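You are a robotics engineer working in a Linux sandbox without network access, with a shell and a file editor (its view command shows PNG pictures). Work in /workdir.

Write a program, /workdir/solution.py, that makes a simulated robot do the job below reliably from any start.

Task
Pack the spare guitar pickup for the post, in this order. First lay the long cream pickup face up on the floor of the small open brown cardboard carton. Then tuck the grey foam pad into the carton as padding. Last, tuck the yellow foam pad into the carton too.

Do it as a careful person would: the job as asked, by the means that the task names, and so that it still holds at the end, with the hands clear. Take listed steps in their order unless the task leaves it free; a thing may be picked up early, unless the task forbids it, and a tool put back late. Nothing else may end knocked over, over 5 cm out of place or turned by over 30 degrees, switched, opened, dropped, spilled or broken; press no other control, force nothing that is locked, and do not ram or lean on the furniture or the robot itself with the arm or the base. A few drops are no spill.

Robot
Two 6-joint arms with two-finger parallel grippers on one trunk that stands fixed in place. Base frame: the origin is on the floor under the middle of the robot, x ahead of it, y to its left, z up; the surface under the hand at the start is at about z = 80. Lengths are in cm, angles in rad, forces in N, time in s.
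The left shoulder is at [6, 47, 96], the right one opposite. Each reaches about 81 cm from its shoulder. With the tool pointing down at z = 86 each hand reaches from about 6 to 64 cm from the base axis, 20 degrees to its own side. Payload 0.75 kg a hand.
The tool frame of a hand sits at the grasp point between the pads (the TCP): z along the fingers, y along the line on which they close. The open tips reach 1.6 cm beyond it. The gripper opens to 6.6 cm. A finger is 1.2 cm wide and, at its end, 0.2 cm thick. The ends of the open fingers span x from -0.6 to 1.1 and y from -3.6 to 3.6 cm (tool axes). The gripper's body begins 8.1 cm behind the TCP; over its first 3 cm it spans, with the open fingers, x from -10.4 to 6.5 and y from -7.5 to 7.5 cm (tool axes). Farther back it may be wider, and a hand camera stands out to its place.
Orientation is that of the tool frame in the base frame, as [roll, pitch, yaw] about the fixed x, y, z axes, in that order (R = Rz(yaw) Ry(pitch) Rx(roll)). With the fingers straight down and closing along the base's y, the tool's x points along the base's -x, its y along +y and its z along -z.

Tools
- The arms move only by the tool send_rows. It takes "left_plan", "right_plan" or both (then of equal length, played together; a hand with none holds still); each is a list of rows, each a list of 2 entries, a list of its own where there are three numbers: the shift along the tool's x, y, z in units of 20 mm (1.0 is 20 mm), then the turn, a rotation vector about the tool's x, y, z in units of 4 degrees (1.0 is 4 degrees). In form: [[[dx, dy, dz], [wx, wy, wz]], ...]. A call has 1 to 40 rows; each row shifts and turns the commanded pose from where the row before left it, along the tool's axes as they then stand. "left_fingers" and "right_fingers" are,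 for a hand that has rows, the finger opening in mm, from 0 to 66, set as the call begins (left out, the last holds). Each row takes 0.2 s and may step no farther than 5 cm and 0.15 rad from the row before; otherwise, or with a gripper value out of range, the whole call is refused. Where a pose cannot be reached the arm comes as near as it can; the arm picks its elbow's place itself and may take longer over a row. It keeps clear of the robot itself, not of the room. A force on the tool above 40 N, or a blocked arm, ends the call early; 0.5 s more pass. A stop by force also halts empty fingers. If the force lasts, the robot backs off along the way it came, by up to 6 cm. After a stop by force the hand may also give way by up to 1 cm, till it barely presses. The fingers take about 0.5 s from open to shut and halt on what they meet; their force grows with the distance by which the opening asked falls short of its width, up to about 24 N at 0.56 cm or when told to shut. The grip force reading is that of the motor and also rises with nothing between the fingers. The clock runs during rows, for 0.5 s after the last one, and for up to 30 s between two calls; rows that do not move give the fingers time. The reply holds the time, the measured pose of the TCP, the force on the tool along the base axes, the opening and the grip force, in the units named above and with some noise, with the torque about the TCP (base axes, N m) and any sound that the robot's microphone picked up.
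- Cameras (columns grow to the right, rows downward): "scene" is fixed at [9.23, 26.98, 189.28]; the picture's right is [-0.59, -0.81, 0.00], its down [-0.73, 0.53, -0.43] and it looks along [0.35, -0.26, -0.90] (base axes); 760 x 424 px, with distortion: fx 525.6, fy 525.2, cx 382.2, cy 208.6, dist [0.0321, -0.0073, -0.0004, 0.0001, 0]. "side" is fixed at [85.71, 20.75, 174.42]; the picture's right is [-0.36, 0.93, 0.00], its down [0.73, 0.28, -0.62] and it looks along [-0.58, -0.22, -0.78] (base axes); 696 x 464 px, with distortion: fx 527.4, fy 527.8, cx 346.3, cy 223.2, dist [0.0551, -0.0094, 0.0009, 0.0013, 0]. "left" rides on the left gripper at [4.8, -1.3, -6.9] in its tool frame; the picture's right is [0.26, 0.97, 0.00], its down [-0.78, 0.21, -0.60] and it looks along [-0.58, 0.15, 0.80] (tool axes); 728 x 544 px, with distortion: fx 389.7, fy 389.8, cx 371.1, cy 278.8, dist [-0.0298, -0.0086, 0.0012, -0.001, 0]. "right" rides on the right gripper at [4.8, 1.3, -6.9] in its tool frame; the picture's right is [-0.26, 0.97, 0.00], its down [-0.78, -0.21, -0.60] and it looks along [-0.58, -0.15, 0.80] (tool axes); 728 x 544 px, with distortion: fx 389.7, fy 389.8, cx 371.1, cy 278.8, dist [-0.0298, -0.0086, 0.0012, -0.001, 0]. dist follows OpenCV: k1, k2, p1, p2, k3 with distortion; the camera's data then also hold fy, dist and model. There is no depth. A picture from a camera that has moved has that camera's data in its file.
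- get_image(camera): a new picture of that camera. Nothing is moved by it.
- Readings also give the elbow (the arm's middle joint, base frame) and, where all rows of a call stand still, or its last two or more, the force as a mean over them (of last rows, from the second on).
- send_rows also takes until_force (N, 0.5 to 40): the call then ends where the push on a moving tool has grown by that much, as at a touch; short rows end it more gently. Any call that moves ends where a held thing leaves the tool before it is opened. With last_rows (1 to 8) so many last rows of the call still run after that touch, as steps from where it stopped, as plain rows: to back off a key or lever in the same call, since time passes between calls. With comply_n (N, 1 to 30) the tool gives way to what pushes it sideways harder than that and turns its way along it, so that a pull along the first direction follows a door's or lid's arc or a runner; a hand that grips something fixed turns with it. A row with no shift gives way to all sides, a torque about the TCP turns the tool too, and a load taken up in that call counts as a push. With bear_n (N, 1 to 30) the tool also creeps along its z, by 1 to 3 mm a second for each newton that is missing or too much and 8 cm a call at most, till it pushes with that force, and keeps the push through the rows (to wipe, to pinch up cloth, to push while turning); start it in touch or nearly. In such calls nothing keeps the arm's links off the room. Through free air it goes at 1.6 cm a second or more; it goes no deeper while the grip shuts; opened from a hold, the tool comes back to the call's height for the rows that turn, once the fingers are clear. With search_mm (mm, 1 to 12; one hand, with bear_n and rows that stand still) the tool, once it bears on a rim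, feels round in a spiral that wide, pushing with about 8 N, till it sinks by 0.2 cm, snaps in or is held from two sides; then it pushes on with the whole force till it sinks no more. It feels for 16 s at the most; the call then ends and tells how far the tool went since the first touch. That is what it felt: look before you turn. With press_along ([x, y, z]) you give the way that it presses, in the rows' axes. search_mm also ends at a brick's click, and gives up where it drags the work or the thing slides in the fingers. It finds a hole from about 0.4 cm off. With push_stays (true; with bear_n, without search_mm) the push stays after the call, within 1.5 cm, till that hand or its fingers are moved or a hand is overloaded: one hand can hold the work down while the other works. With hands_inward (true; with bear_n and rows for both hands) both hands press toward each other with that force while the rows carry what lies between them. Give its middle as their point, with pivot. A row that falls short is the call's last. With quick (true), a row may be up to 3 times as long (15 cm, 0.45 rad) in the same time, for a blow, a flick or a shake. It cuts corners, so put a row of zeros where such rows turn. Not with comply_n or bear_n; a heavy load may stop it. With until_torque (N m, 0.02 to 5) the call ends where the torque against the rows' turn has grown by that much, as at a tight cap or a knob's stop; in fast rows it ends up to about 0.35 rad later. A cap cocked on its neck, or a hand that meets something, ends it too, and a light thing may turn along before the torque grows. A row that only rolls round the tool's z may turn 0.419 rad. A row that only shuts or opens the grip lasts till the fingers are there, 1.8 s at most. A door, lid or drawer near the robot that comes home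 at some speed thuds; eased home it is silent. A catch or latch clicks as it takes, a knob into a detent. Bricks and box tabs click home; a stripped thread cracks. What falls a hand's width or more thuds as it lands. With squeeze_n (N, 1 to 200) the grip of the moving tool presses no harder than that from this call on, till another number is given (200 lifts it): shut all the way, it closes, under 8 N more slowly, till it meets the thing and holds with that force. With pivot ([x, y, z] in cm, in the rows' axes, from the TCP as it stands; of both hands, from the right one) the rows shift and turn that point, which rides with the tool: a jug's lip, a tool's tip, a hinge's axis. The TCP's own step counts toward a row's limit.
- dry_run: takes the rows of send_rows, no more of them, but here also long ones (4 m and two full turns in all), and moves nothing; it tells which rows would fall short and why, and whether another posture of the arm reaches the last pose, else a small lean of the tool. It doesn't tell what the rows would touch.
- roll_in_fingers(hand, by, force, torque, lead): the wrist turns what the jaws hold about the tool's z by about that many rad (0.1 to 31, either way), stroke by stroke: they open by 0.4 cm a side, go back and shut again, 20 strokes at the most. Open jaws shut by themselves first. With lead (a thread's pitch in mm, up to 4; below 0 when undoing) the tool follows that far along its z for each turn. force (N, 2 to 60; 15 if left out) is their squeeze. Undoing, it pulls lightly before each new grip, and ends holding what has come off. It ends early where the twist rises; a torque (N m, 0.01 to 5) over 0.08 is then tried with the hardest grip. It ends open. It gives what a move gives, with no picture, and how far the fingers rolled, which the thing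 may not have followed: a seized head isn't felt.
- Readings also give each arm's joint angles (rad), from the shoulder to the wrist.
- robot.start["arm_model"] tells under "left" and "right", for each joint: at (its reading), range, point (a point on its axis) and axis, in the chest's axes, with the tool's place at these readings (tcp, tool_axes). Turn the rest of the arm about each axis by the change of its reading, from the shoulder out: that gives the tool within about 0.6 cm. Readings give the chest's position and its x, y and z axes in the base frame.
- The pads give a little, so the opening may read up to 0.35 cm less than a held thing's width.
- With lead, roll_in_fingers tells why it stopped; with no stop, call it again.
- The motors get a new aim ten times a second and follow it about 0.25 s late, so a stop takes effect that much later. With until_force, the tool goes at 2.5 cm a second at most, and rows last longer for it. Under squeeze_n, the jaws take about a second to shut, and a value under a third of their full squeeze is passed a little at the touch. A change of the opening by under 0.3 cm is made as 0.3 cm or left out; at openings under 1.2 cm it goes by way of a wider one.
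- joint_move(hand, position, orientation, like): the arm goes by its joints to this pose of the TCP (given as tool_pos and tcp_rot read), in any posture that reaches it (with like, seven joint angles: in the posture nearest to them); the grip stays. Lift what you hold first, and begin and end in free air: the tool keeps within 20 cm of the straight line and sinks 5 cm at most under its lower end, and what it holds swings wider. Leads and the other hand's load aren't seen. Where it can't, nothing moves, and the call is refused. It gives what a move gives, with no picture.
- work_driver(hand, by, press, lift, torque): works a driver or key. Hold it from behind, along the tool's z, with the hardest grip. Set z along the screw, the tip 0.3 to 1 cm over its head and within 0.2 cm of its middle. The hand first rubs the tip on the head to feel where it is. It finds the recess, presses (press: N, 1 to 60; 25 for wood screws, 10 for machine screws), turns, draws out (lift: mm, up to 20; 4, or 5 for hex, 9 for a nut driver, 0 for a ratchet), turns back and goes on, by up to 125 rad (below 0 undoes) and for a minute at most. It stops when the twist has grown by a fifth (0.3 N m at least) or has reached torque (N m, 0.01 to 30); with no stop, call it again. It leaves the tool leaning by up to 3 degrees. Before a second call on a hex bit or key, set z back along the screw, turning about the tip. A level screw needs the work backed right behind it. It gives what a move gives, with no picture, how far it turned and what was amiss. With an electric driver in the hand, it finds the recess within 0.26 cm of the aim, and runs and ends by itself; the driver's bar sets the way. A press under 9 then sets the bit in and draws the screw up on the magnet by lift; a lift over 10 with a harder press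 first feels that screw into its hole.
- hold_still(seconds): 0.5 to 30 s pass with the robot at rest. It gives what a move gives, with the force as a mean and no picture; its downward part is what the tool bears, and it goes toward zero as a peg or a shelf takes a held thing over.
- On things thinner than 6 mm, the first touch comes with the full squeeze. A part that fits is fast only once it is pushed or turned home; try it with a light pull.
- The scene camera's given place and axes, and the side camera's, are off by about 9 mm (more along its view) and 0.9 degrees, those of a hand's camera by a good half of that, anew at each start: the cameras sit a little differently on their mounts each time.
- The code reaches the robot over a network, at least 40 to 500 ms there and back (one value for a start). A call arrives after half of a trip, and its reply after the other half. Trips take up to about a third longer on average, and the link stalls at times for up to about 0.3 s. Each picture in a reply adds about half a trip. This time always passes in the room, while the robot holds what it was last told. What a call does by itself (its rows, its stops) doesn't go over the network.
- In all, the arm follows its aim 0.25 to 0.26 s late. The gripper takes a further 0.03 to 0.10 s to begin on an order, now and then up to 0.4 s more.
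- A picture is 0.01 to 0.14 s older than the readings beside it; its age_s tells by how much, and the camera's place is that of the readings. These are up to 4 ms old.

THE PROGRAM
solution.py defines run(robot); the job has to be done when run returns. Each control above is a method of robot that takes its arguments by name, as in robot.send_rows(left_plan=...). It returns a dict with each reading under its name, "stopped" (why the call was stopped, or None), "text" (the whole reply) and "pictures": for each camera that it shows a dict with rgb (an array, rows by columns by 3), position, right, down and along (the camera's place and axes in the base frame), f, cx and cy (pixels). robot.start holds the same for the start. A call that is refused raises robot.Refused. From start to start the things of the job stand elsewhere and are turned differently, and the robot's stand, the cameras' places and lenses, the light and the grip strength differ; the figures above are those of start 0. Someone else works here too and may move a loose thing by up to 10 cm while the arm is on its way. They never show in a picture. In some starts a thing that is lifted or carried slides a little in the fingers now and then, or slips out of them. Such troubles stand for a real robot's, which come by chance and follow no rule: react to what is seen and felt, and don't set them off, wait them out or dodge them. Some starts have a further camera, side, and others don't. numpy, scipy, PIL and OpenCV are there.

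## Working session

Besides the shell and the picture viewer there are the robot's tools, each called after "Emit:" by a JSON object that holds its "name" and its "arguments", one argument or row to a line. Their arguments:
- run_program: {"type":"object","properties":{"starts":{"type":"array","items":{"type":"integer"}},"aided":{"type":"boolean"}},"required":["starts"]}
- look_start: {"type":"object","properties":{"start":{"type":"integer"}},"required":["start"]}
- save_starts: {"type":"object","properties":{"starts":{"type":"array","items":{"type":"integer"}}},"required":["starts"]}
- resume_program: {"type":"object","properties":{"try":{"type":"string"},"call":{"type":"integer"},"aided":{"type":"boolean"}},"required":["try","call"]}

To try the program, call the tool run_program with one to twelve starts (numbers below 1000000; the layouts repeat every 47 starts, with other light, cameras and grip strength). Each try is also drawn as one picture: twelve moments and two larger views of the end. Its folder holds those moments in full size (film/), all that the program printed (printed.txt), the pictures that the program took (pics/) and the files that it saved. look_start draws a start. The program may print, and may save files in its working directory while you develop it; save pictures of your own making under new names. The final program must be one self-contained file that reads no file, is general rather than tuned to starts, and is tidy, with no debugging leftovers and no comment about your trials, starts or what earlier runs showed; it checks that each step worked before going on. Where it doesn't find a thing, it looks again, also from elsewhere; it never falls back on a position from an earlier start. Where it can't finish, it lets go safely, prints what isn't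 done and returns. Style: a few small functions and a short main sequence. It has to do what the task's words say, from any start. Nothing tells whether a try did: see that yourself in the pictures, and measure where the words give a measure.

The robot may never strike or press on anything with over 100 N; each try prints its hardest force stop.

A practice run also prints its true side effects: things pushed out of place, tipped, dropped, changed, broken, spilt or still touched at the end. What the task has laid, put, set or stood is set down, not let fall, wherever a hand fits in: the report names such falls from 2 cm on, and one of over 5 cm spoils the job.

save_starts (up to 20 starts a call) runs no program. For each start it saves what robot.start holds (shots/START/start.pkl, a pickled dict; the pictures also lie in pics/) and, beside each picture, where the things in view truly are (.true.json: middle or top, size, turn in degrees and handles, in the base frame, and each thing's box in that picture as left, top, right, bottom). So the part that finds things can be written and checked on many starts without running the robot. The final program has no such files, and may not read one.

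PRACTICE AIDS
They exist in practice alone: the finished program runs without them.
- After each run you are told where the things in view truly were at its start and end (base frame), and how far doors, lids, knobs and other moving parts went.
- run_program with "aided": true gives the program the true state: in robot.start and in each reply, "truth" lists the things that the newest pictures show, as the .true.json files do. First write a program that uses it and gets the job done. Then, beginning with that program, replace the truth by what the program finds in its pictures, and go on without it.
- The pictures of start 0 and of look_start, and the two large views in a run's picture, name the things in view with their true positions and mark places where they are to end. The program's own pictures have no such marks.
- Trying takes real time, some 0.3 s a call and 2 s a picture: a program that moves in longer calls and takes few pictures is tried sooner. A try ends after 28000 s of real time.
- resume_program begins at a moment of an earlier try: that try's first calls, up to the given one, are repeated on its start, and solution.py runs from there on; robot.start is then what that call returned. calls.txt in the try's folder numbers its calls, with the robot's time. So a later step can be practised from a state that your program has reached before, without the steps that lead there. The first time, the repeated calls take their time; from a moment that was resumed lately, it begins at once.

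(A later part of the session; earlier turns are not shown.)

```bash
cd /workdir/dev; ls; wc -l *.py; cat arm.py
```

```text
arm.py
col.py
dbg.py
e1.py
e2.py
e3.py
ed.py
final.sh
find.py
fing.py
fr.py
geo.py
holds.py
job.py
kin.py
lay.py
lg.py
lib0.py
mk.sh
mont.py
old
p1.py
p2.py
p3.py
pics.py
res.py
rp.py
s2.py
summ.py
t1.py
t10.py
t11.py
t12.py
t13.py
t14.py
t15.py
t16.py
t17.py
t18.py
t19.py
t2.py
t20.py
t21.py
t22.py
t23.py
t24.py
t25.py
t26.py
t27.py
t28.py
t29.py
t3.py
t30.py
t31.py
t32.py
t33.py
t34.py
t35.py
t4.py
t5.py
t6.py
t7.py
t8.py
t9.py
vis.py
x1.py
x10.py
x11.py
x12.py
x2.py
x3.py
x4.py
x5.py
x6.py
x7.py
x8.py
x9.py
xlib.py
y1.py
   196 arm.py
    27 col.py
    85 dbg.py
    32 e1.py
    22 e2.py
    62 e3.py
     4 ed.py
   100 find.py
    62 fing.py
    17 fr.py
     8 geo.py
    11 holds.py
   522 job.py
    38 kin.py
    25 lay.py
    17 lg.py
    32 lib0.py
    11 mont.py
   156 p1.py
    72 p2.py
    27 p3.py
    15 pics.py
    21 res.py
    38 rp.py
     5 s2.py
     5 summ.py
    26 t1.py
    24 t10.py
    12 t11.py
    10 t12.py
    20 t13.py
    17 t14.py
    17 t15.py
    13 t16.py
    23 t17.py
    16 t18.py
    13 t19.py
    15 t2.py
     9 t20.py
    13 t21.py
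    22 t22.py
    17 t23.py
    28 t24.py
    40 t25.py
    19 t26.py
    19 t27.py
    16 t28.py
    19 t29.py
    30 t3.py
    17 t30.py
     8 t31.py
    25 t32.py
    10 t33.py
    33 t34.py
    26 t35.py
    17 t4.py
    11 t5.py
    11 t6.py
    17 t7.py
     5 t8.py
    25 t9.py
   261 vis.py
    10 x1.py
    15 x10.py
    19 x11.py
    14 x12.py
    18 x2.py
    16 x3.py
    13 x4.py
    30 x5.py
    21 x6.py
    15 x7.py
    16 x8.py
    25 x9.py
    51 xlib.py
    14 y1.py
  2791 total


TIP = np.array([0.34, 0.0, 1.6])  # the point between the fingertips, in tool axes
WIDE = 6.6  # the full opening
NEVER = 1000.0  # the cost of a pose out of reach
TRUNK = 20.0  # how far a wrist keeps from the robot's middle
STRAIGHT = 0.55  # the elbow's angle under which an arm counts as straight
FOLDED = [0.0, -0.5, 0.0, 2.2, 0.0, 1.5, 0.0]  # the joint readings of an arm that is drawn in


def hand(frame, tips, lean):
    """Tool pose with the fingertips at a point of a frame, leaning toward the camera's side and the frame's y."""
    return frame @ pose(tips, turn([-lean[1], 0, 0]) @ turn([0, -lean[0], 0]) @ DOWN) @ pose(-TIP)


def backward(lean):
    """The way back along the fingers, per unit of height."""
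    axis = hand(np.eye(4), [0, 0, 0], lean)[:3, 2]
    return axis / axis[2]


def vantage(lean, aside=0.0, distance=9.0):
    """Where the fingertips stand, from a thing on the bench, for the hand's camera to see all of it."""
    tips = 2 * UP + hand(np.eye(4), [0, 0, 0], lean)[:3, :3] @ [2.5, aside, -distance]
    return tips + backward(lean) * max(8.5 - tips[2], 0)


# The leans, as (pitch, roll), that a hand may take, and where each puts the wrist as seen from the fingertips.
LEANS = np.radians([(pitch, roll) for pitch in range(0, 41, 2) for roll in range(-40, 41, 2)])
WRISTS = np.array([carry(hand(np.eye(4), [0, 0, 0], lean), [0, 0, -20]) for lean in LEANS])


class Arm:
    """One arm, steered by its readings and by what its camera shows."""

    def __init__(self, robot, side):
        self.robot, self.side = robot, side
        self.chain = Chain(robot.start, side)
        self.droop = np.zeros(3)  # how far the hand truly leans from its reading
        self.reach = 58.2  # the farthest that the wrist goes from the shoulder
        self.lag = np.array([[-3, -20, -5, -3, -3, -3], [3, 3, 5, 3, 3, 3]]) / 1000  # per joint, turning down and up
        self.held = self.in_hand = self.taken = None  # the thing held, its pose in the tool frame and where it came from
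        self.parked = self.calibrated = self.levelled = False
        self.read(robot.start)
        self.command = self.reading
        self.mount = inv(self.reading) @ View(robot.start["pictures"][side]).place

    def read(self, reply):
        axes = Rotation.from_euler("xyz", reply[self.side + "_tcp_rot"]).as_matrix()
        self.reading = pose(reply[self.side + "_tool_pos"], axes)
        self.joints = self.chain.inverse(self.reading, np.array(reply[self.side + "_joint angles"])[JOINTS])
        self.opening = reply[self.side + "_opening"]
        self.gripping = self.opening > 1 and reply[self.side + "_gripper_force"] > 0.55

    def bearing(self, T):
        """The direction of a place from the shoulder."""
        d = T[:3, 3] - self.chain.shoulder
        return np.arctan2(d[1], d[0])

    def bend(self, T):
        """The turn from the orientation read to the true one, which swings round with the waist."""
        return turn(turn(UP * self.bearing(T)) @ self.droop)

    @property
    def at(self):
        """The tool's pose, corrected for droop."""
        return pose(self.reading[:3, 3], self.bend(self.reading) @ self.reading[:3, :3])

    def lean(self, frame, tips, wanted=(0, 0)):
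        """The lean nearest to a wanted one with which the fingertips reach a point, and what it costs."""
        out, wrists = carry(frame, tips) - self.chain.shoulder, WRISTS @ frame[:3, :3].T @ self.bend(frame)
        far = np.linalg.norm(out + wrists, axis=1) > self.reach
        cramped = np.linalg.norm((carry(frame, tips) + wrists)[:, :2], axis=1) < TRUNK
        # A hand in line with the forearm cannot be steered; near the bench, the forearm slants by about this much.
        slant = 0.57 + (length(out[:2]) - 20) ** 2 / 4500
        in_line = wrists @ turn(np.cross(out, UP) * slant / length(out[:2])) @ UP > np.cos(0.27) * length(wrists[0])
        twist = abs(wrapped(yaw_of(frame) - self.bearing(frame)))
        barred = far | cramped | in_line | (twist > 2.7)
        costs = (((LEANS - wanted) / [0.2, 0.12]) ** 2).sum(1) + 0.1 * twist ** 2 + NEVER * barred
        return costs.min(), LEANS[costs.argmin()]

    def best_grip(self, T, pitch):
        """Cost, lean and frame for taking a thing from the better of its two ends."""
        frames = [T, T @ flat([0, 0, 0], np.pi)]
        options = [(*self.lean(frame, UP * 7, (pitch, 0)), frame) for frame in frames]
        return min(options, key=lambda option: option[0])

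    def split(self, T):
        """An orientation as a lean and a yaw, the yaw within the wrist's range about the arm's bearing."""
        axis = np.cross(-UP, T[:3, 2])
        lean = axis * np.arccos(np.clip(-T[2, 2], -1, 1)) / max(length(axis), 1e-9)
        return np.r_[lean, wrapped(yaw_of(turn(-lean) @ T[:3, :3] @ DOWN) - self.bearing(T)) + self.bearing(T)]

    def between(self, A, B, share):
        x = self.split(A) * (1 - share) + self.split(B) * share
        return pose(A[:3, 3] * (1 - share) + B[:3, 3] * share, turn(x[:3]) @ turn(UP * x[3]) @ DOWN)

    def order(self, control, command, **arguments):
        """Calls a control that takes the commanded pose to a new one, and checks that the hand has followed."""
        self.parked = False
        try:
            reply = control(**arguments)
        except self.robot.Refused as refusal:
            raise Trouble(f"the {self.side} arm's move was refused: {refusal}") from refusal
        self.read(reply)
        halt = reply["stopped"] or "out of reach" in reply["text"] and "it cannot go any further"
        self.command = self.reading if halt else command
        if halt:
            # In a stretched arm the joints' friction alone can pass for a collision.
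            self.reach -= 1.0 * (STRAIGHT < self.joints[2] < 0.9)
            raise Trouble(f"the {self.side} arm stopped: {halt}")
        if length(self.reading[:3, 3] - command[:3, 3]) > 6:
            raise Trouble(f"the {self.side} hand is held back")

    def send(self, command, speed, opening=None, rest=1):
        """Runs the commanded pose along a line."""
        sweep = length(self.split(command) - self.split(self.command))
        count = int(max(length(command[:3, 3] - self.command[:3, 3]) / (0.2 * speed), sweep / 0.11)) + 1
        path = [self.between(self.command, command, k / count) for k in range(count + 1)] + [command] * rest
        fingers = {} if opening is None else {self.side + "_fingers": float(np.clip(10 * opening, 0, 66))}
        for first in range(0, len(path) - 1, 40):
            part = path[first:first + 41]
            steps = [inv(a) @ b for a, b in zip(part, part[1:])]
            rows = [[(s[:3, 3] / 2).tolist(), (np.degrees(turn_of(s)) / 4).tolist()] for s in steps]
            self.order(self.robot.send_rows, part[-1], **{self.side + "_plan": rows}, **fingers)

    def fold(self, goal):
        """Goes to a pose by the joints, since a nearly straight arm cannot follow a line."""
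        angles = Rotation.from_matrix(goal[:3, :3]).as_euler("xyz").tolist()
        self.order(self.robot.joint_move, goal, hand=self.side, position=goal[:3, 3].tolist(), orientation=angles, like=FOLDED)

    def move(self, goal, opening=None, touching=False):
        """Goes to a pose, leading each joint by the lag that friction gave it in that direction before."""
        goal = pose(goal[:3, 3], self.bend(goal).T @ goal[:3, :3])
        near = length(goal[:3, 3] - self.reading[:3, 3]) < 9 and length(self.split(goal) - self.split(self.reading)) < 0.4
        before = self.joints
        for share in () if near else (0.3, 0.6, 0.9):
            before = self.chain.inverse(self.between(self.reading, goal, share), before)
        target = self.chain.inverse(goal, before)
        way, moving = (target > before).astype(int), abs(target - before) > 0.001
        strain = self.chain.inverse(self.command, self.joints) - self.joints
        aim = target + np.where(moving, self.lag[way, range(6)], strain)
        q0 = self.joints
        self.send(self.chain.forward(aim)[0], 3 if touching else 6 if near else 15, opening)
        MOVES.append((self.side, q0, before, target, aim, self.joints, near, touching, self.held is not None, self.reading[:3, 3], self.chain.forward(self.joints)[1]))
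        if near and not touching:
            self.lag[way[moving], np.flatnonzero(moving)] = (aim - self.joints)[moving].clip(-0.06, 0.06)

    def go(self, frame, tips, lean, within=np.inf, **options):
        """Brings the fingertips to a point of a frame, leaning further where the reach asks for it."""
        cost, lean = self.lean(frame, tips, lean)
        if cost >= NEVER:
            raise Trouble(f"the {self.side} arm cannot reach far enough")
        self.move(hand(frame, tips, lean), **options)
        for _ in range(2):
            if length(carry(self.at, TIP) - carry(frame, tips)) > within:
                self.move(hand(frame, tips + 1.5 * backward(lean), lean))
                self.move(hand(frame, tips, lean), **options)

    def rise(self, height, **options):
        """Lifts the fingertips straight up to a height over the bench."""
        self.move(pose(UP * max(BENCH + height - carry(self.at, TIP)[2], 0)) @ self.at, **options)

    def fingers(self, opening):
        self.send(self.command, 1.0, opening, rest=2)

    def park(self):
        """Takes the open hand up and to its own side, out of the fixed cameras' way."""
        if not self.parked:
            sign = np.sign(self.chain.shoulder[1])
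            if carry(self.at, TIP)[2] < BENCH + 7:
                self.rise(8)
            place = flat(self.chain.shoulder * [1, 1, 0] + [18, 3 * sign, BENCH], -0.45 * sign)
            if self.joints[2] < STRAIGHT:
                self.fold(hand(place, [0, 0, 20], (0, 0)))
            self.go(place, [0, 0, 20], (0, 0), opening=WIDE)
            self.parked = True

    def look(self):
        """A picture from the hand with the fingers blanked out; open fingers first calibrate the camera's mount."""
        picture = self.robot.get_image(camera=self.side)["pictures"][self.side]
        if not self.calibrated and self.opening > WIDE - 0.2:
            mount, found = fit_mount(View(picture, self.mount), self.opening)
            if found > 0.7:
                self.mount, self.calibrated = mount, True
        view = View(picture, self.at @ self.mount)
        for sign in (1, -1):
            view.hide(carry(self.at, finger(FINGER_BODY, self.opening, sign)), 4)
        return view

    def level(self, view, T):
        """Corrects the hand's lean, and the view, by a thing that lies flat; returns that thing's pose as then seen."""
        in_hand = inv(self.at) @ T
        self.droop = self.droop + 0.8 * turn(-UP * self.bearing(self.reading)) @ np.cross(T[:3, 2], UP)
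        view.place, self.levelled = self.at @ self.mount, True
        return self.at @ in_hand
```

```bash
cd /workdir/dev; cat job.py
```

```text
# ---------------------------------------------------------------- the job

FLOOR, RIM, INSIDE = 0.4, 3.6, 6.6  # the carton's floor and rim over the bench, and its inner width
FLARE = 0.39  # the angle at which a finger's back widens from its tip

# tips: their height over the thing's foot; open, shut: openings round it and on it; roll: lean toward the pickup's side;
# entry, slot: where it passes the rim and where it ends, along the carton and across toward the pickup's side;
# release: where, across and up, upright fingers have room to let go of a pad.
Way = namedtuple("Way", "tips open shut roll entry slot release", defaults=[0.0, None, None, None])
WAYS = {PICKUP: Way(0.5, 3.4, 1.5, 0.0, (-0.5, 0.2), (-1.1, 2.25)),
        GREY: Way(1.7, 5.5, 3.0, 0.0, (-1.7, -0.5), (-2.3, -0.9), (-0.3, 2.6)),
        YELLOW: Way(1.8, 6.6, 3.6, 0.25, (3.0, -0.5), (3.2, -1.0), (-0.55, 3.15)),
        ON_SIDE: Way(0.7, 3.2, 1.2),
        FACE_DOWN: Way(0.3, 3.4, 1.5)}
ORDER = (PICKUP, GREY, YELLOW)
TUCKS = ((2.7, -0.5), (2.3, -0.3), (2.0, -0.4), (2.9, -0.5), (2.4, 0.1))  # where the yellow pad is pressed, in turn


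class Job:
    """The two arms, where things were last seen, and the steps of the packing."""

    def __init__(self, robot):
        self.robot = robot
        self.arms = [Arm(robot, side) for side in ("left", "right")]
        self.packer, self.side = self.arms[0], 1  # the arm that fills the carton; the pickup's side of it, along its y
        self.margin = 0.1  # how much better another way of filling it must be; this grows with each change of arms
        self.where, self.last = {}, {}  # where each thing is taken to be, and where it was last seen from near
        self.form = {shape: shape for shape in (CARTON, *ORDER)}  # which way up each thing lies
        self.resting = {}  # where things were seen to lie, in the carton's frame
        self.mistaken = []  # (thing, place) where a near look did not find it
        self.handled, self.fallen, self.packed = set(), set(), set()

    # ------------------------------------------------------------ looking

    def overview(self):
        """Pictures of the fixed cameras with both arms out of the way."""
        for arm in self.arms:
            arm.park()
        cameras = [name for name in ("scene", "side") if name in self.robot.start["pictures"]]
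        return [View(self.robot.get_image(camera=name)["pictures"][name]) for name in cameras]

    def lookout(self, place):
        """A picture of the bench around a place, from high above."""
        arm = self.arms[int(place[1] < 0)]
        arm.go(flat([*place, BENCH], arm.bearing(pose([*place, 0]))), [-7, 0, 20], (0, 0))
        view = arm.look()
        arm.park()
        return view

    def lookouts(self, shapes):
        """Pictures of the bench, set by set, from ever new places."""
        yield self.overview() + [self.lookout(self.last[shape][:2, 3]) for shape in shapes if shape in self.last]
        for y in (20, 40, 4):
            yield [self.lookout((40, y)), self.lookout((40, -y))]

    def forms(self, shape):
        """The ways in which a thing may lie."""
        return (PICKUP, ON_SIDE, FACE_DOWN) if shape is PICKUP and shape in self.handled else (shape,)

    def credit(self, shape, T):
        """What speaks for a place (the thing was near it) and against it (it was far off, ruled out or taken)."""
        near = min(1, (20 - apart(T, self.last[shape])) / 8) if shape in self.last else 0
        ruled_out = sum(other is shape and apart(T, place) < 4 for other, place in self.mistaken)
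        taken = any(apart(T, place) < 4 for other, place in self.where.items() if other is not shape)
        return 0.3 * (near - ruled_out - taken)

    def search(self, shapes):
        """Finds roughly where things lie."""
        for views in self.lookouts(shapes):
            found = [(score, shape, T) for shape in shapes for form in self.forms(shape)[::2] for view in views
                     for score, T in candidates(view, form) if score > 0.3]
            while found:
                score, shape, T = max(found, key=lambda one: one[0] + self.credit(*one[1:]))
                if score + self.credit(shape, T) > 0.5:
                    self.where[shape] = aligned(T, self.last.get(shape, T))
                found = [one for one in found if one[1] is not shape]
            shapes = [shape for shape in shapes if shape not in self.where]
            if not shapes:
                return
        raise Trouble(f"the {shapes[0].name} is nowhere to be seen")

    def approach(self, arm, shape, tips, lean, slack, **options):
        """Takes the fingertips to a point by a thing, again and again until a look finds the thing unmoved."""
        wide = tips[2] > 8
        for _ in range(5):
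            frame = self.where[shape]
            if tips[2] < 6 and length(carry(frame, tips) - carry(arm.at, TIP)) > 5:
                arm.rise(7)
            arm.go(frame, tips, lean, **options)
            view = self.look(arm)
            for pad in self.where.keys() & {GREY, YELLOW} if shape is PICKUP and shape in self.handled else ():
                cover(view, pad, self.where[pad], 1.0)
            steady = not wide or shape is CARTON and (arm.held or GREY in self.handled and arm.levelled)
            tipped = self.form[shape] is not shape
            bounds = dict(need=0.55 if tipped or shape is CARTON else 0.65, tint=0 if steady else 0.3,
                          lean=0.015 if steady and not tipped else 0.06)
            fit = recognise(view, self.forms(shape) if wide else [self.form[shape]], frame, **bounds)
            if fit is None:
                if wide and not arm.held:
                    self.mistaken.append((shape, self.where.pop(shape)))
                raise Trouble(f"the {shape.name} is not where it was")
            clear = shape is CARTON and not steady and fit.seen > 0.7 and min(fit.ends, fit.sides) > 0.85
            T = self.where[shape] = aligned(arm.level(view, fit.pose) if clear else fit.pose, frame)
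            self.form[shape] = fit.shape
            if apart(frame, T) < slack and abs(yaw_of(inv(frame) @ T)) < 0.2:
                self.last[shape] = T
                return view
        raise Trouble(f"the {shape.name} does not lie still")

    def look(self, arm):
        """A picture from a hand, with what it holds checked and blanked out."""
        view, shape = arm.look(), arm.held
        if shape:
            if not arm.gripping:
                raise Trouble(f"the {shape.name} is not in the fingers")
            note_hold(arm, view)
            fit = fit_shape(view, shape, arm.at @ arm.in_hand, (30, 20, 12, 7, 4), lean=0.15, lift=1.0, shift=1.0)
            if self.form[shape] is PICKUP and min(fit.ends, fit.sides) > 0.8:
                arm.in_hand[:3, 3] = (inv(arm.at) @ fit.pose)[:3, 3] * [1, 0, 1]
            cover(view, shape, arm.at @ arm.in_hand, 1.4 if shape is PICKUP else 0.4)
        return view

    # ------------------------------------------------------------ planning

    def use(self, arm):
        """Gets the other arm out of the way."""
        for other in self.arms:
            if other is not arm:
                other.park()

    def slot(self, place, height):
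        """A point in the carton's frame, from a place along it and across toward the pickup's side."""
        return np.array([place[0], self.side * place[1], height])

    def plan(self):
        """Chooses the packing arm and, while the carton is empty, which way round it is filled."""
        options = []
        for arm in self.arms:
            for yaw in (0,) if self.packed else (0, np.pi):
                frame = self.where[CARTON] @ flat([0, 0, 0], yaw)
                cost = np.mean([arm.lean(frame, [u, 0, 7])[0] for u in (-2, 3)])
                cost += 0.02 * sum(min(arm.best_grip(self.where[s], 0)[0], 10) for s in ORDER if s in self.where)
                options.append((cost if arm is self.packer and not yaw else cost + self.margin * (cost + 1), arm, frame))
        _, arm, self.where[CARTON] = min(options, key=lambda option: option[0])
        self.margin += 0.5 * (arm is not self.packer and CARTON in self.last)
        self.packer = arm
        if not self.packed:
            self.side = 1 if carry(inv(self.where[CARTON]), self.packer.chain.shoulder)[1] > 0 else -1

    def lean_for(self, shape, pitch=0.0, roll=0.0):
        """The lean with which the packing hand reaches a thing's place in the carton."""
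        return self.packer.lean(self.where[CARTON], self.slot(WAYS[shape].entry, 7), (pitch, self.side * roll))[1]

    def survey(self, shape):
        """Looks into the carton with the packing arm's empty hand."""
        if CARTON not in self.where:
            self.search([CARTON])
        for _ in range(3):
            self.plan()
            arm, frame = self.packer, self.where[CARTON]
            self.use(arm)
            lean = self.lean_for(shape)
            view = self.approach(arm, CARTON, vantage(lean), lean, 1.2, opening=WIDE)
            self.plan()
            if self.packer is arm and abs(yaw_of(inv(frame) @ self.where[CARTON])) < 1.5:
                return view
        raise Trouble("no arm gets a good look at the carton")

    def room(self):
        """For every place on the map, how much bare bench there is around it."""
        bare = np.zeros(MAP.shape[:2])
        for view in self.overview():
            _, T = candidates(view, CARTON)[0]
            if apart(T, self.where[CARTON]) < 5:
                view.place[:2, 3] += self.where[CARTON][:2, 3] - T[:2, 3]
            plain = cv2.medianBlur(from_above(view, likeness(view, PLAIN), 0), 5) > 0.5
            bare += np.where(plain, 1, -2) * (from_above(view, np.ones(view.hidden.shape), 0) > 0.5)
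        return cv2.distanceTransform((bare > 0).astype(np.uint8), cv2.DIST_L2, 5) * CELL

    def spot(self, arm, lean, pitch, room):
        """A bare place where one arm can set a thing down and the packing arm takes it easily."""
        options = []
        for place, free in zip(MAP[::6, ::6].reshape(-1, 2), room[::6, ::6].ravel()):
            if free > 3.5 and 25 < place[0] < 50 and apart(flat([*place, 0], 0), pose(arm.chain.shoulder)) < 64:
                for turned in (-0.6, 0, 0.6, np.pi - 0.6, np.pi, np.pi + 0.6):
                    T = flat([*place, BENCH], self.packer.bearing(pose([*place, 0])) + turned)
                    cost = 4 * arm.lean(T, UP * 7, lean)[0] + self.packer.best_grip(T, pitch)[0]
                    options.append((cost + 0.6 * max(7 - free, 0) ** 2 + 0.01 * apart(T, arm.at), T))
        if not options:
            raise Trouble("there is no bare place on the bench")
        return min(options, key=lambda option: option[0])[1]

    # ------------------------------------------------------------ handling

    def wall(self, T):
        """Where, along a thing's y, the carton's nearest wall stands beside it, and whether the thing is in the carton."""
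        walls = carry(inv(T) @ self.where[CARTON], outline(CARTON)[0])
        inside = (abs(carry(inv(self.where[CARTON]), T[:3, 3])[:2]) < [CARTON.length / 2, CARTON.width / 2]).all()
        return min(walls[abs(walls[:, 0]) < 1.5, 1], key=abs, default=NEVER), inside

    def drag(self, arm, lean, way):
        """Slides the pickup sideways with the shut fingertips on its top."""
        top = self.form[PICKUP].height
        for y, height in ((0, top + 1.5), (0, top + 0.5), (0, top - 0.45), (way, top - 0.45)):
            arm.go(self.where[PICKUP], [0, y, height], lean, opening=0, touching=height < top)
        arm.rise(7)
        arm.fingers(WIDE)
        self.where[PICKUP] = self.where[PICKUP] @ pose([0, 0.7 * way, 0])

    def line_up(self, arm, shape, pitch):
        """Brings the open fingers to just over a thing, with room beside it; returns the last view and the lean."""
        for drags_left in (2, 1, 0):
            way = WAYS[self.form[shape]]
            _, lean, self.where[shape] = arm.best_grip(self.where[shape], pitch)
            high, low = (UP * way.tips + backward(lean) * (height - way.tips) for height in (7, 4.3))
            self.approach(arm, shape, high, lean, 0.9)
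            view = self.approach(arm, shape, low, lean, 0.6, opening=way.open)
            wall, inside = self.wall(self.where[shape])
            lacking = (1.7 if inside else way.open / 2 + 1.3) - abs(wall)
            if lacking < 0 or shape is not PICKUP or not drags_left:
                return view, lean
            self.drag(arm, lean, -np.sign(wall) * (lacking + 1.0))

    def lift(self, arm, shape, foot, lean):
        """Shuts the fingers on a thing whose foot is at a point of the tool frame, and lifts it clear."""
        arm.held, arm.in_hand = shape, pose(foot * [1, 0, 1], hand(np.eye(4), [0, 0, 0], (lean[0], 0))[:3, :3].T)
        arm.taken = self.where[shape], lean
        self.handled.add(shape)
        arm.fingers(WAYS[self.form[shape]].shut)
        note_hold(arm, arm.look())
        arm.rise(WAYS[shape].tips + 5.5)
        self.look(arm)

    def pick_up(self, arm, shape, pitch):
        """Takes a thing that lies upright; returns the pitch of the grip."""
        tips, lean = UP * WAYS[shape].tips, self.line_up(arm, shape, pitch)[1]
        arm.go(self.where[shape], tips, lean, within=0.45)
        fit = recognise(arm.look(), [shape], self.where[shape], need=0.4, tint=0, radius=0, lean=0.015)
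        if fit is None or length(carry(inv(fit.pose) @ arm.at, TIP) - tips) > 0.85:
            raise Trouble(f"the {shape.name} is not between the fingers")
        self.lift(arm, shape, (inv(arm.at) @ fit.pose)[:3, 3], lean)
        return lean[0]

    def carrying(self, arm, point, lean):
        """Where the fingertips are when the held thing's foot is at a point."""
        return point + hand(np.eye(4), [0, 0, 0], lean)[:3, :3] @ (TIP - arm.in_hand[:3, 3])

    def set_down(self, arm, T, lean):
        """Sets the held thing on the bench and draws the fingers off it, toward the side to which they lean."""
        shape = arm.held
        for height in (5.5, 1.2, -0.1):
            arm.go(T, self.carrying(arm, UP * height, lean), lean, touching=height < 1)
        arm.held, self.where[shape] = None, T
        arm.fingers(WAYS[shape].open)
        note_pic(arm)
        if abs(lean[1]) > 0.5:
            arm.go(T, [0, 2.2 * np.sign(lean[1]), 2.0], lean, touching=True)
        arm.rise(8)

    def pinch(self, arm, lean):
        """Takes the pickup with the hand leaning as asked or, in the carton, away from the nearer wall."""
        frame, form = self.where[PICKUP], self.form[PICKUP]
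        way = WAYS[form]
        wall, inside = self.wall(frame)
        frame[2, 3], opening, aside = BENCH, way.open, 0.0
        if inside:
            frame[2, 3], opening = BENCH + FLOOR / 2, 2.8
            aside = -np.sign(wall) * np.clip(0.12 * (CARTON.width / 2 - abs(wall)), 0, 0.25)
            lean = (lean[0], 1.2 * aside)
        lean = arm.lean(frame, UP * 7, lean)[1]
        for height in (3.9, 3.1, 2.1):
            arm.go(frame, [0, aside, height], lean, opening=opening)
        if carry(inv(frame) @ arm.at, TIP)[2] > 2.7:
            raise Trouble("a finger is blocked on its way down to the pickup")
        for height in (way.tips, way.tips - 0.5):
            arm.go(frame, [0, aside, height], lean, touching=True)
            arm.fingers(way.shut)
            if arm.gripping and arm.opening > form.width - 0.1:
                break
            arm.fingers(opening)
        self.lift(arm, PICKUP, TIP + 0.8 * UP, lean)
        return lean[0]

    def roll_over(self, arm, pitch, room):
        """Gives the tipped pickup a quarter turn toward its base: takes it leaning one way, sets it down leaning the other."""
        view, lean = self.line_up(arm, PICKUP, 0)
        frame, form = self.where[PICKUP], self.form[PICKUP]
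        easier = min((1, -1), key=lambda side: arm.lean(frame, UP * 7, (lean[0], -0.44 * side))[0])
        side = base_side(view, frame) if form is ON_SIDE else easier
        lean = (self.pinch(arm, (lean[0], -0.44 * side)), 0.7 * side)
        self.set_down(arm, self.spot(arm, lean, pitch, room), lean)
        self.form[PICKUP] = PICKUP

    def fetch(self, shape):
        """Gets a thing into the packing hand, by way of another place on the bench if it lies badly for that hand."""
        pitch, limit = self.lean_for(shape)[0], 2.0
        for _ in range(9):
            if shape not in self.where:
                self.search([shape])
            costs = {arm: arm.best_grip(self.where[shape], pitch if arm is self.packer else 0)[0] for arm in self.arms}
            direct = costs[self.packer] < limit and self.form[shape] is shape
            arm = self.packer if direct else min(costs, key=costs.get)
            room = None if direct else self.room()
            self.use(arm)
            _, lean, self.where[shape] = arm.best_grip(self.where[shape], pitch if direct else 0)
            self.approach(arm, shape, vantage(lean), lean, 2.0, opening=WIDE)
            if direct:
                if self.form[shape] is shape and arm.best_grip(self.where[shape], pitch)[0] < limit + 2:
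                    return self.pick_up(arm, shape, pitch)
            elif self.form[shape] is not shape:
                self.roll_over(arm, pitch, room)
            else:
                lean, limit = (self.pick_up(arm, shape, 0), 0), 30.0
                self.set_down(arm, self.spot(arm, lean, pitch, room), lean)
        raise Trouble(f"the {shape.name} cannot be brought within reach")

    def hover(self, arm, place, lean):
        """Brings the held thing to just over a place in the carton; False if the carton is not under it."""
        for height, beyond, slack in ((RIM + 2.2, 0.9 * (arm.held is YELLOW), 1.3), (RIM + 0.9, 0, 0.6)):
            frame, foot = self.where[CARTON], self.slot((place[0] + beyond, place[1]), height)
            arm.go(frame, self.carrying(arm, foot, lean), lean, within=height - RIM - 0.3)
            view = self.look(arm)
            fit = fit_shape(view, CARTON, frame, (28, 20, 12, 7, 4), lean=0.02, lift=0.3, shift=0.4)
            note_fit("hover", CARTON, fit)
            if fit.sides < 0.6 or apart(fit.pose, frame) > slack:
                return False
            self.where[CARTON] = aligned(fit.pose, frame)
            if arm.held is YELLOW:
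                self.sight_on(view, GREY)
        return True

    def sight_on(self, view, shape):
        """Corrects the carton's place along its length by the end of a thing in it, for when its own ends are hidden."""
        frame, resting = self.where[CARTON], self.resting[shape]
        fit = fit_shape(view, shape, frame @ resting, (40, 28, 20, 12, 7, 4), lean=0.02, lift=0.15, shift=0.8)
        note_fit("sight", shape, fit._replace(pose=inv(frame @ resting) @ fit.pose))
        if min(fit.ends, fit.sides) > 0.7:
            self.where[CARTON] = frame @ pose([(inv(frame) @ fit.pose - resting)[0, 3], 0, 0])

    def put_in(self, shape, pitch):
        """Lowers the held thing into the carton and lets go of it."""
        arm, (roll, entry, slot, release) = self.packer, WAYS[shape][-4:]
        lean = self.lean_for(shape, pitch, roll)
        if shape is PICKUP:
            entry = (entry[0], entry[1] - 3.2 * np.tan(self.side * lean[1]))
            slot = (slot[0], entry[1] + 0.3)
        if not self.hover(arm, entry, lean):
            self.approach(arm, CARTON, vantage(lean, 9 * np.sign(arm.mount[1, 3]), 12), lean, 1.2)
            if not self.hover(arm, entry, lean):
                raise Trouble("the carton has shifted")
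        frame = self.where[CARTON]
        arm.go(frame, self.carrying(arm, self.slot(entry, RIM - 0.9), lean), lean)
        arm.go(frame, self.carrying(arm, self.slot(slot, 2.25), lean), lean, touching=shape is not PICKUP)
        tips = self.carrying(arm, self.slot(slot, FLOOR + 0.05), lean)
        if release:
            tips[2] = release[1] + 1.5 * abs(lean[1])
        arm.go(frame, tips, lean, touching=True)
        note_pic(arm)
        if release:
            tips[1] = self.side * release[0] - lean[1]
        self.let_go(arm, frame, tips, lean)
        del self.where[shape]
        self.packed.add(shape)
        self.fallen.discard(shape)

    def let_go(self, arm, frame, tips, lean):
        """Opens the fingers and eases them before they rise: pressing on both walls, they would take the carton along."""
        width, arm.held = arm.held.width, None
        for _ in range(4):
            arm.go(frame, tips, lean, opening=width + 0.95, touching=True)
            note_pic(arm)
            free = arm.opening > width + 0.6
            arm.fingers(arm.opening - 0.35)
            tips = tips + backward(lean) * (6 - tips[2] if free else 0.6)
            arm.go(frame, tips, lean, touching=True)
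            note_pic(arm)
            if free:
                return
        raise Trouble("the fingers are caught in the carton")

    # ------------------------------------------------------------ in the carton

    def lying(self, view, shape):
        """A thing's fit in the carton's frame, or None if it is not in there as it should be."""
        frame = self.where[CARTON]
        guess = frame @ pose(self.slot(WAYS[shape].slot, FLOOR))
        bounds = dict(radius=3, lean=0.2, shift=0.7) if shape is YELLOW else dict(radius=8, lean=0.1)
        fit = recognise(view, [form._replace(solid=False) for form in self.forms(shape)], guess, need=0.4, lift=0.8, **bounds)
        note_lying(shape, fit, fit and inv(frame) @ fit.pose)
        if fit is None or fit.shape.name != shape.name:
            return None
        T = inv(frame) @ fit.pose
        fallen = shape is PICKUP and (tilt_of(T) > 0.35 or abs(T[2, 3] - FLOOR) > 1.3)
        return None if fallen or abs(T[0, 3]) > 4.5 or abs(T[1, 3]) > 2.8 else fit._replace(pose=T)

    def settled(self, view, shape, fit, slack):
        """Whether the pickup lies by its wall, or a pad level and under the rim."""
        if fit is None:
            return False
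        if shape is PICKUP:
            return self.side * fit.pose[1, 3] > WAYS[shape].slot[1] - 0.3
        top = carry(fit.pose, outline(shape)[0] + UP * shape.height)[:, 2].max()
        level = abs(fit.pose[2, 1]) < 0.12 and (shape is GREY or even(view, shape, self.where[CARTON] @ fit.pose))
        return top < RIM + slack and level and fit.ends > 0.75

    def lay_again(self, T):
        """Takes the pickup up where it fell into the carton and lays it down properly."""
        self.where[PICKUP], self.form[PICKUP] = self.where[CARTON] @ aligned(T, np.eye(4)), PICKUP
        lean = self.line_up(self.packer, PICKUP, self.lean_for(PICKUP)[0])[1]
        self.put_in(PICKUP, self.pinch(self.packer, lean))

    def spread(self, T):
        """Slides the pickup against its wall by opening the fingers between it and the wall opposite."""
        arm, frame, lean = self.packer, self.where[CARTON], self.lean_for(PICKUP)
        roll = self.side * lean[1]
        height, drop = 1.0 + abs(np.sin(roll)), 1.5 * np.sin(roll)
        behind = 0.2 + (RIM - height - drop) * max(np.tan(FLARE - roll), 0) / np.cos(lean[0])
        ahead = 0.2 + (FLOOR + PICKUP.height - height + drop) * np.tan(FLARE + roll) / np.cos(lean[0])
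        low, high = behind - INSIDE / 2, WAYS[PICKUP].slot[1] - PICKUP.width / 2 - ahead
        start = (T[0, 3] + 0.7 + np.tan(lean[0]), min(self.side * T[1, 3] - PICKUP.width / 2 - ahead - 0.4, (low + high) / 2))
        arm.go(frame, self.slot(start, 4.5), lean, opening=0)
        arm.go(frame, self.slot(start, height), lean, within=0.6)
        arm.go(frame, self.slot((start[0], (low + high) / 2), height), lean, touching=True)
        arm.fingers((high - low) / np.cos(roll) + 0.15)
        note_pic(arm)
        arm.fingers(1.4)
        arm.rise(7)

    def press(self, shape, fit, count):
        """Tucks a pad down with both fingertips level, by the end of the pickup and toward its higher side."""
        place = self.slot(TUCKS[count] if shape is YELLOW else WAYS[shape].slot, 0)
        if fit and (count or shape is GREY):
            place[1] = np.clip(place[1] + 3 * fit.pose[2, 1], -1.2, 1.2)
        arm, frame = self.packer, self.where[CARTON] @ pose(place)
        if arm.lean(frame, UP * 6.5)[1][1]:
            frame = flat(frame[:3, 3], arm.bearing(frame))
        lean = arm.lean(frame, UP * 6.5)[1]
        for height in (6.5, 4.5, 1.5):
            arm.go(frame, UP * height, lean, opening=2.4, touching=height < 2)
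        note_pic(arm)
        arm.rise(7)

    # ------------------------------------------------------------ the steps

    def recover(self):
        """Sets down what a hand still holds, notes where a lost thing fell and lifts the hands."""
        for arm in self.arms:
            if arm.held and arm.gripping:
                arm.rise(8)
                self.set_down(arm, *arm.taken)
            elif arm.held:
                self.where[arm.held] = self.last[arm.held] = flat([*arm.at[:2, 3], BENCH], yaw_of(arm.at @ arm.in_hand))
                self.fallen.add(arm.held)
                arm.held = None
            if not arm.parked:
                arm.rise(8)

    def attempt(self, step, tries):
        """Repeats a step until it reports that it is done, tidying up after each trouble."""
        troubled = False
        for _ in range(tries):
            try:
                if troubled:
                    self.recover()
                troubled = False
                if step():
                    return True
            except Trouble as trouble:
                print("Trying again:", trouble)
                troubled = True
        return False

    def advance(self, shape, looks):
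        """Looks into the carton and does what a thing still needs; True once it is seen to lie in its place."""
        view, count = self.survey(shape), len(looks)
        fit = self.lying(view, shape) if shape in self.handled else None
        askew = shape is not PICKUP and shape in self.packed and (count < 2 or any(looks[-2:]))
        if fit is None and not askew:
            self.put_in(shape, self.fetch(shape))
            looks.clear()
            return False
        self.packed.add(shape)
        self.resting[shape] = fit and fit.pose
        looks.append(fit)
        dropped, slack = shape is PICKUP and shape in self.fallen and count < 3, 0.3 * np.clip(count, 1, 3)
        if shape is YELLOW and self.settled(view, shape, fit, slack):
            shape, fit = GREY, self.lying(view, GREY)  # tucking one pad in can raise the other
        if not dropped and self.settled(view, shape, fit, slack):
            return True
        if looks[-1] and count >= len(TUCKS):
            print(f"The {shape.name} will not settle any further in the carton.")
            return True
        if dropped:
            self.lay_again(fit.pose)
        elif shape is PICKUP:
            self.spread(fit.pose)
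        else:
            self.press(shape, fit, count % len(TUCKS))
        return False

    def pack(self, shape):
        looks = []
        return self.attempt(lambda: self.advance(shape, looks), 14)

    def withdraw(self):
        """Leaves both hands empty and clear of the bench."""
        self.recover()
        for arm in self.arms:
            arm.park()
        return True


def run(robot):
    job = Job(robot)
    job.attempt(lambda: job.search([CARTON, *ORDER]), 1)
    for number, shape in enumerate(ORDER):
        if not job.pack(shape):
            print("Not done, still to go into the carton:", ", ".join(left.name for left in ORDER[number:]))
            break
    job.attempt(job.withdraw, 3)
```

```bash
cd /workdir; ls runs | tail -20; cat dev/dbg.py; cat dev/final.sh dev/mk.sh; sed -n 1,30p dev/vis.py
```

```text
044_start2
044_start38
045_start38
046_start38
047_start38
048_start16
049_start21
049_start29
049_start33
049_start38
049_start7
049_start85
050_start13
050_start16
050_start18
050_start21
050_start29
050_start37
050_start6
050_start7


import pickle as _pk
np.set_printoptions(precision=2, suppress=True, linewidth=200)
LOG=[]; MOVES=[]; TRUTH={}; LINES=[]; SPY=[None]
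NM={CARTON.name:'open screw carton',PICKUP.name:'cream spare pickup',GREY.name:'grey foam cleaning pad',YELLOW.name:'yellow foam wax applicator'}
_print=print
def say(*a): LINES.append('#%d t%.0f '%(SPY[0].n,SPY[0].clock)+' '.join(str(x) for x in a))
def print(*a): say('>>',*a); _print('#%d'%SPY[0].n,*a)
def tpose(shape):
    t=TRUTH[NM[shape.name]]
    if 'corners' in t:
        c=np.array(t['corners']); a=c[1]-c[0]+c[2]-c[3]; b=c[2]-c[1]+c[3]-c[0]
        if (length(a)<length(b))!=(shape.name==YELLOW.name): a=b
        y=np.arctan2(a[1],a[0])
    else: y=np.radians(t['yaw'])
    return flat([*t['centre'][:2],80],y)
def truth_line(job):
    if NM[CARTON.name] not in TRUTH: return ''
    C=aligned(tpose(CARTON),job.where.get(CARTON,job.last.get(CARTON,np.eye(4)))); o='TRUTH carton %s %.0f z%.1f'%(C[:2,3],np.degrees(yaw_of(C)),TRUTH[NM[CARTON.name]]['centre'][2])
    for sh in (PICKUP,GREY,YELLOW):
        if NM[sh.name] not in TRUTH: continue
        t=TRUTH[NM[sh.name]]; r=inv(C)@aligned(tpose(sh),C)
        if length(r[:2,3])<11: o+=' | %s %s z%.1f yaw%.0f top%s %s'%(sh.name[:4],r[:2,3]*[1,job.side],t['centre'][2],np.degrees(yaw_of(r)),t.get('top_z') or t['foot_top_z'][1],t.get('tilt',''))
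    return o
class Spy:
    def __init__(s,robot):
        s.r=robot; s.start=dict(robot.start); s.Refused=robot.Refused; s.clock=0; s.n=0; s.pic=0; s.note(robot.start); SPY[0]=s
        if NOSIDE: s.start['pictures']={k:v for k,v in s.start['pictures'].items() if k!='side'}
    def note(s,r):
        s.clock=r.get('clock',s.clock); s.last=r if 'clock' in r else s.last
        for t in r.get('truth',[]): TRUTH[t['name']]=t
        return r
    def __getattr__(s,k):
        def f(**kw):
            s.n+=1; r=s.note(getattr(s.r,k)(**kw))
            if r.get('stopped') or 'out of reach' in r['text']: say('TEXT',r['text'][:400])
            return r
        return f
NOSIDE=False
_move=Arm.move
def _m(self,goal,*a,**kw):
    try: _move(self,goal,*a,**kw)
    finally:
        L=self.robot.last
        say('  ',self.side[0],'to',carry(goal,TIP),'err',carry(self.at,TIP)-carry(goal,TIP),'rot %.1f'%np.degrees(length(turn_of(inv(goal)@self.at))),'tilt %.0f'%np.degrees(np.arccos(min(1,-goal[2,2]))),'F',np.round(L[self.side+'_ft_force']),'o',self.opening,L[self.side+'_gripper_force'])
Arm.move=_m
_look=Arm.look
def _l(self):
    v=_look(self); v.n=self.robot.n
    LOG.append(dict(n=v.n,side=self.side,at=self.at,mount=self.mount,opening=self.opening,held=self.held and self.held.name,in_hand=self.in_hand,truth=dict(TRUTH),where={k.name:T for k,T in JOB[0].where.items()},jside=JOB[0].side,tags=[]))
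    return v
Arm.look=_l
def fs(fit): return 'None' if fit is None else '%s yaw %.0f tilt %.1f e%.2f s%.2f seen%.2f'%(fit.pose[:3,3],np.degrees(yaw_of(fit.pose)),np.degrees(tilt_of(fit.pose)),fit.ends,fit.sides,fit.seen)
def note_fit(tag,shape,fit): say('   fit',tag,shape.name,fs(fit)); LOG[-1]['tags'].append((tag,shape.name,fit and tuple(fit)[1:]))
_rec=recognise
def recognise(view,shapes,guess,**kw):
    fit=_rec(view,shapes,guess,**kw); shape=fit.shape if fit else shapes[0]; note_fit('rec',shape,fit); LOG[-1].setdefault('calls',[]).append(([s.name for s in shapes],shape.solid,guess,kw,view.place,fit and tuple(fit)[1:]))
    if fit: LINES[-1]+=' col%.2f'%coloured(view,shape,fit.pose)
    return fit
def note_hold(arm,view):
    T=arm.at@arm.in_hand; fit=fit_shape(view,arm.held,T,(30,20,12,7,4),lean=.15,lift=1.,shift=1.); d=inv(T)@fit.pose
    say('   hold',arm.held.name,d[:3,3],np.degrees(turn_of(d)).round(),'e%.2f s%.2f col%.2f'%(fit.ends,fit.sides,coloured(view,arm.held,T)),'in_hand',arm.in_hand[:3,3],'true',carry(inv(arm.at),TRUTH[NM[arm.held.name]]['centre']) if TRUTH else '',TRUTH.get(NM[arm.held.name],{}).get('tilt',''))
def note_pic(arm): arm.look(); say('   pic o',arm.opening,truth_line(JOB[0]),'' if JOB[0].packed else [TRUTH.get(NM['pickup'],{}).get(k) for k in ('centre','tilt')])
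def note_lying(shape,fit,T):
    LOG[-1]['tags'].append(('lying',shape.name,T))
    say('   lying',shape.name,None if T is None else (T[:3,3]*[1,JOB[0].side,1],np.degrees(T[2,:2]*[1,JOB[0].side]).round()),'droop',np.degrees(JOB[0].packer.droop),truth_line(JOB[0]))
JOB=[None]; _init=Job.__init__
def _i(self,robot): JOB[0]=self; _init(self,robot)
Job.__init__=_i
def _wrap(name):
    f=getattr(Job,name)
    def g(self,*a,**k):
        say('==',name,*[getattr(x,'name',getattr(x,'side','')) if not isinstance(x,np.ndarray) else '' for x in a]); r=f(self,*a,**k)
        if name=='search': say('   where',{k.name:T[:2,3] for k,T in self.where.items()})
        if name=='spot': say('   spot',r[:2,3],np.degrees(yaw_of(r)))
        return r
    setattr(Job,name,g)
for _n in ('search','survey','fetch','pick_up','set_down','spot','put_in','hover','let_go','spread','press','recover','roll_over','pinch','lay_again','drag'): _wrap(_n)
_run=run
def run(robot):
    try: _run(Spy(robot))
    finally:
        _print('end t%.0f'%SPY[0].clock,JOB[0].packer.side,truth_line(JOB[0]))
        open('log.txt','w').write('\n'.join(LINES)); _pk.dump(LOG,open('log.pkl','wb')); _pk.dump(MOVES,open('moves.pkl','wb'))
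cd /workdir/dev; cat vis.py find.py kin.py arm.py job.py | grep -v '^ *note_\(hold\|fit\|pic\|lying\)(\|^ *q0 = self.joints$\|^ *MOVES.append' > ../solution.py
cd ..; python3 -c "import solution"; wc -l solution.py; grep -n "note_\|MOVES\|truth\|open(" solution.py; awk 'length>128 {print FILENAME":"FNR": "length}' solution.py; python3 -m pyflakes solution.py 2>/dev/null
cd /workdir/dev; cat vis.py find.py kin.py arm.py job.py $1 > ../solution.py; python3 -c "import sys; sys.path.insert(0,'..'); import solution"; wc -l ../solution.py
"""Packs the guitar pickup, then the grey pad, then the yellow pad into the carton.

The fixed cameras show roughly where things lie; a hand's camera then fits each shape's edges for the exact pose.
The pickup goes along one long wall, the grey pad beside it and the yellow pad across the free end.
Lengths are in cm, angles in rad, and poses are 4 x 4 matrices in the base frame.
"""
from collections import namedtuple
from functools import cached_property

import cv2
import numpy as np
from scipy.ndimage import map_coordinates
from scipy.optimize import least_squares
from scipy.spatial.transform import Rotation

BENCH = 80.0
UP = np.array([0.0, 0.0, 1.0])

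# length, width, height, radius: a box with rounded corners; foot: the height at which its sides begin to show.
# colour: ranges of log brightness, red/green and blue/green against the bench; faint: it is only a little bluer than that.
# mix, gamma: RGB weights and curve under which the edges stand out; solid: the sides do so too, not only the top;
# glare: how much brighter than read a burnt-out pixel counts.
Shape = namedtuple("Shape", "name length width height radius foot colour mix gamma solid glare faint",
                   defaults=[1.0, False, 0.0, False])
CARTON = Shape("carton", 11.2, 7.2, 3.6, 1.0, 0.0, ((-0.7, 0.9), (0.13, 0.4), (-0.45, -0.17)), (1.5, 0, -1.5), solid=True)
PICKUP = Shape("pickup", 7.05, 1.84, 1.45, 0.91, 0.2, ((0.45, 2), (-0.06, 0.06), (-0.14, 0.04)), (0, 0, 1), 2.0)
GREY = Shape("grey pad", 5.97, 3.97, 2.8, 0.2, 0.1, ((0.38, 1), (-0.07, 0.0), (0.01, 0.1)), (0, 0, 1))
YELLOW = Shape("yellow pad", 4.04, 5.04, 2.8, 0.2, 0.1, ((0.3, 2), (-0.08, 0.08), (-0.6, -0.12)), (-1, 2.5, -1), 0.1, True, 0.7)
ON_SIDE = PICKUP._replace(name="pickup on its side", width=1.25, height=1.8, radius=0.1, foot=0.6, gamma=1.0)
FACE_DOWN = Shape("pickup on its face", 8.4, 2.1, 1.55, 1.04, 1.3, ((-0.9, 0.3), (-0.06, 0.01), (0.0, 0.07)),
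```

```bash
cd /workdir; grep -rh "out of reach" runs/*/log.txt 2>/dev/null | cut -c1-600 | head -20; ls runs/050_start16
```

```text
left hand out of reach, approached as far as the arm can: row 11 (row 11: the arm would meet the other 
left hand out of reach, approached as far as the arm can: row 11 (row 11: the arm would meet the other a
left hand out of reach, approached as far as the arm can: row 1 (row 1: joint 3 at its end (1 is a
calls.txt
film
film.png
log.pkl
log.txt
moves.pkl
pics
printed.txt
solution.py
```

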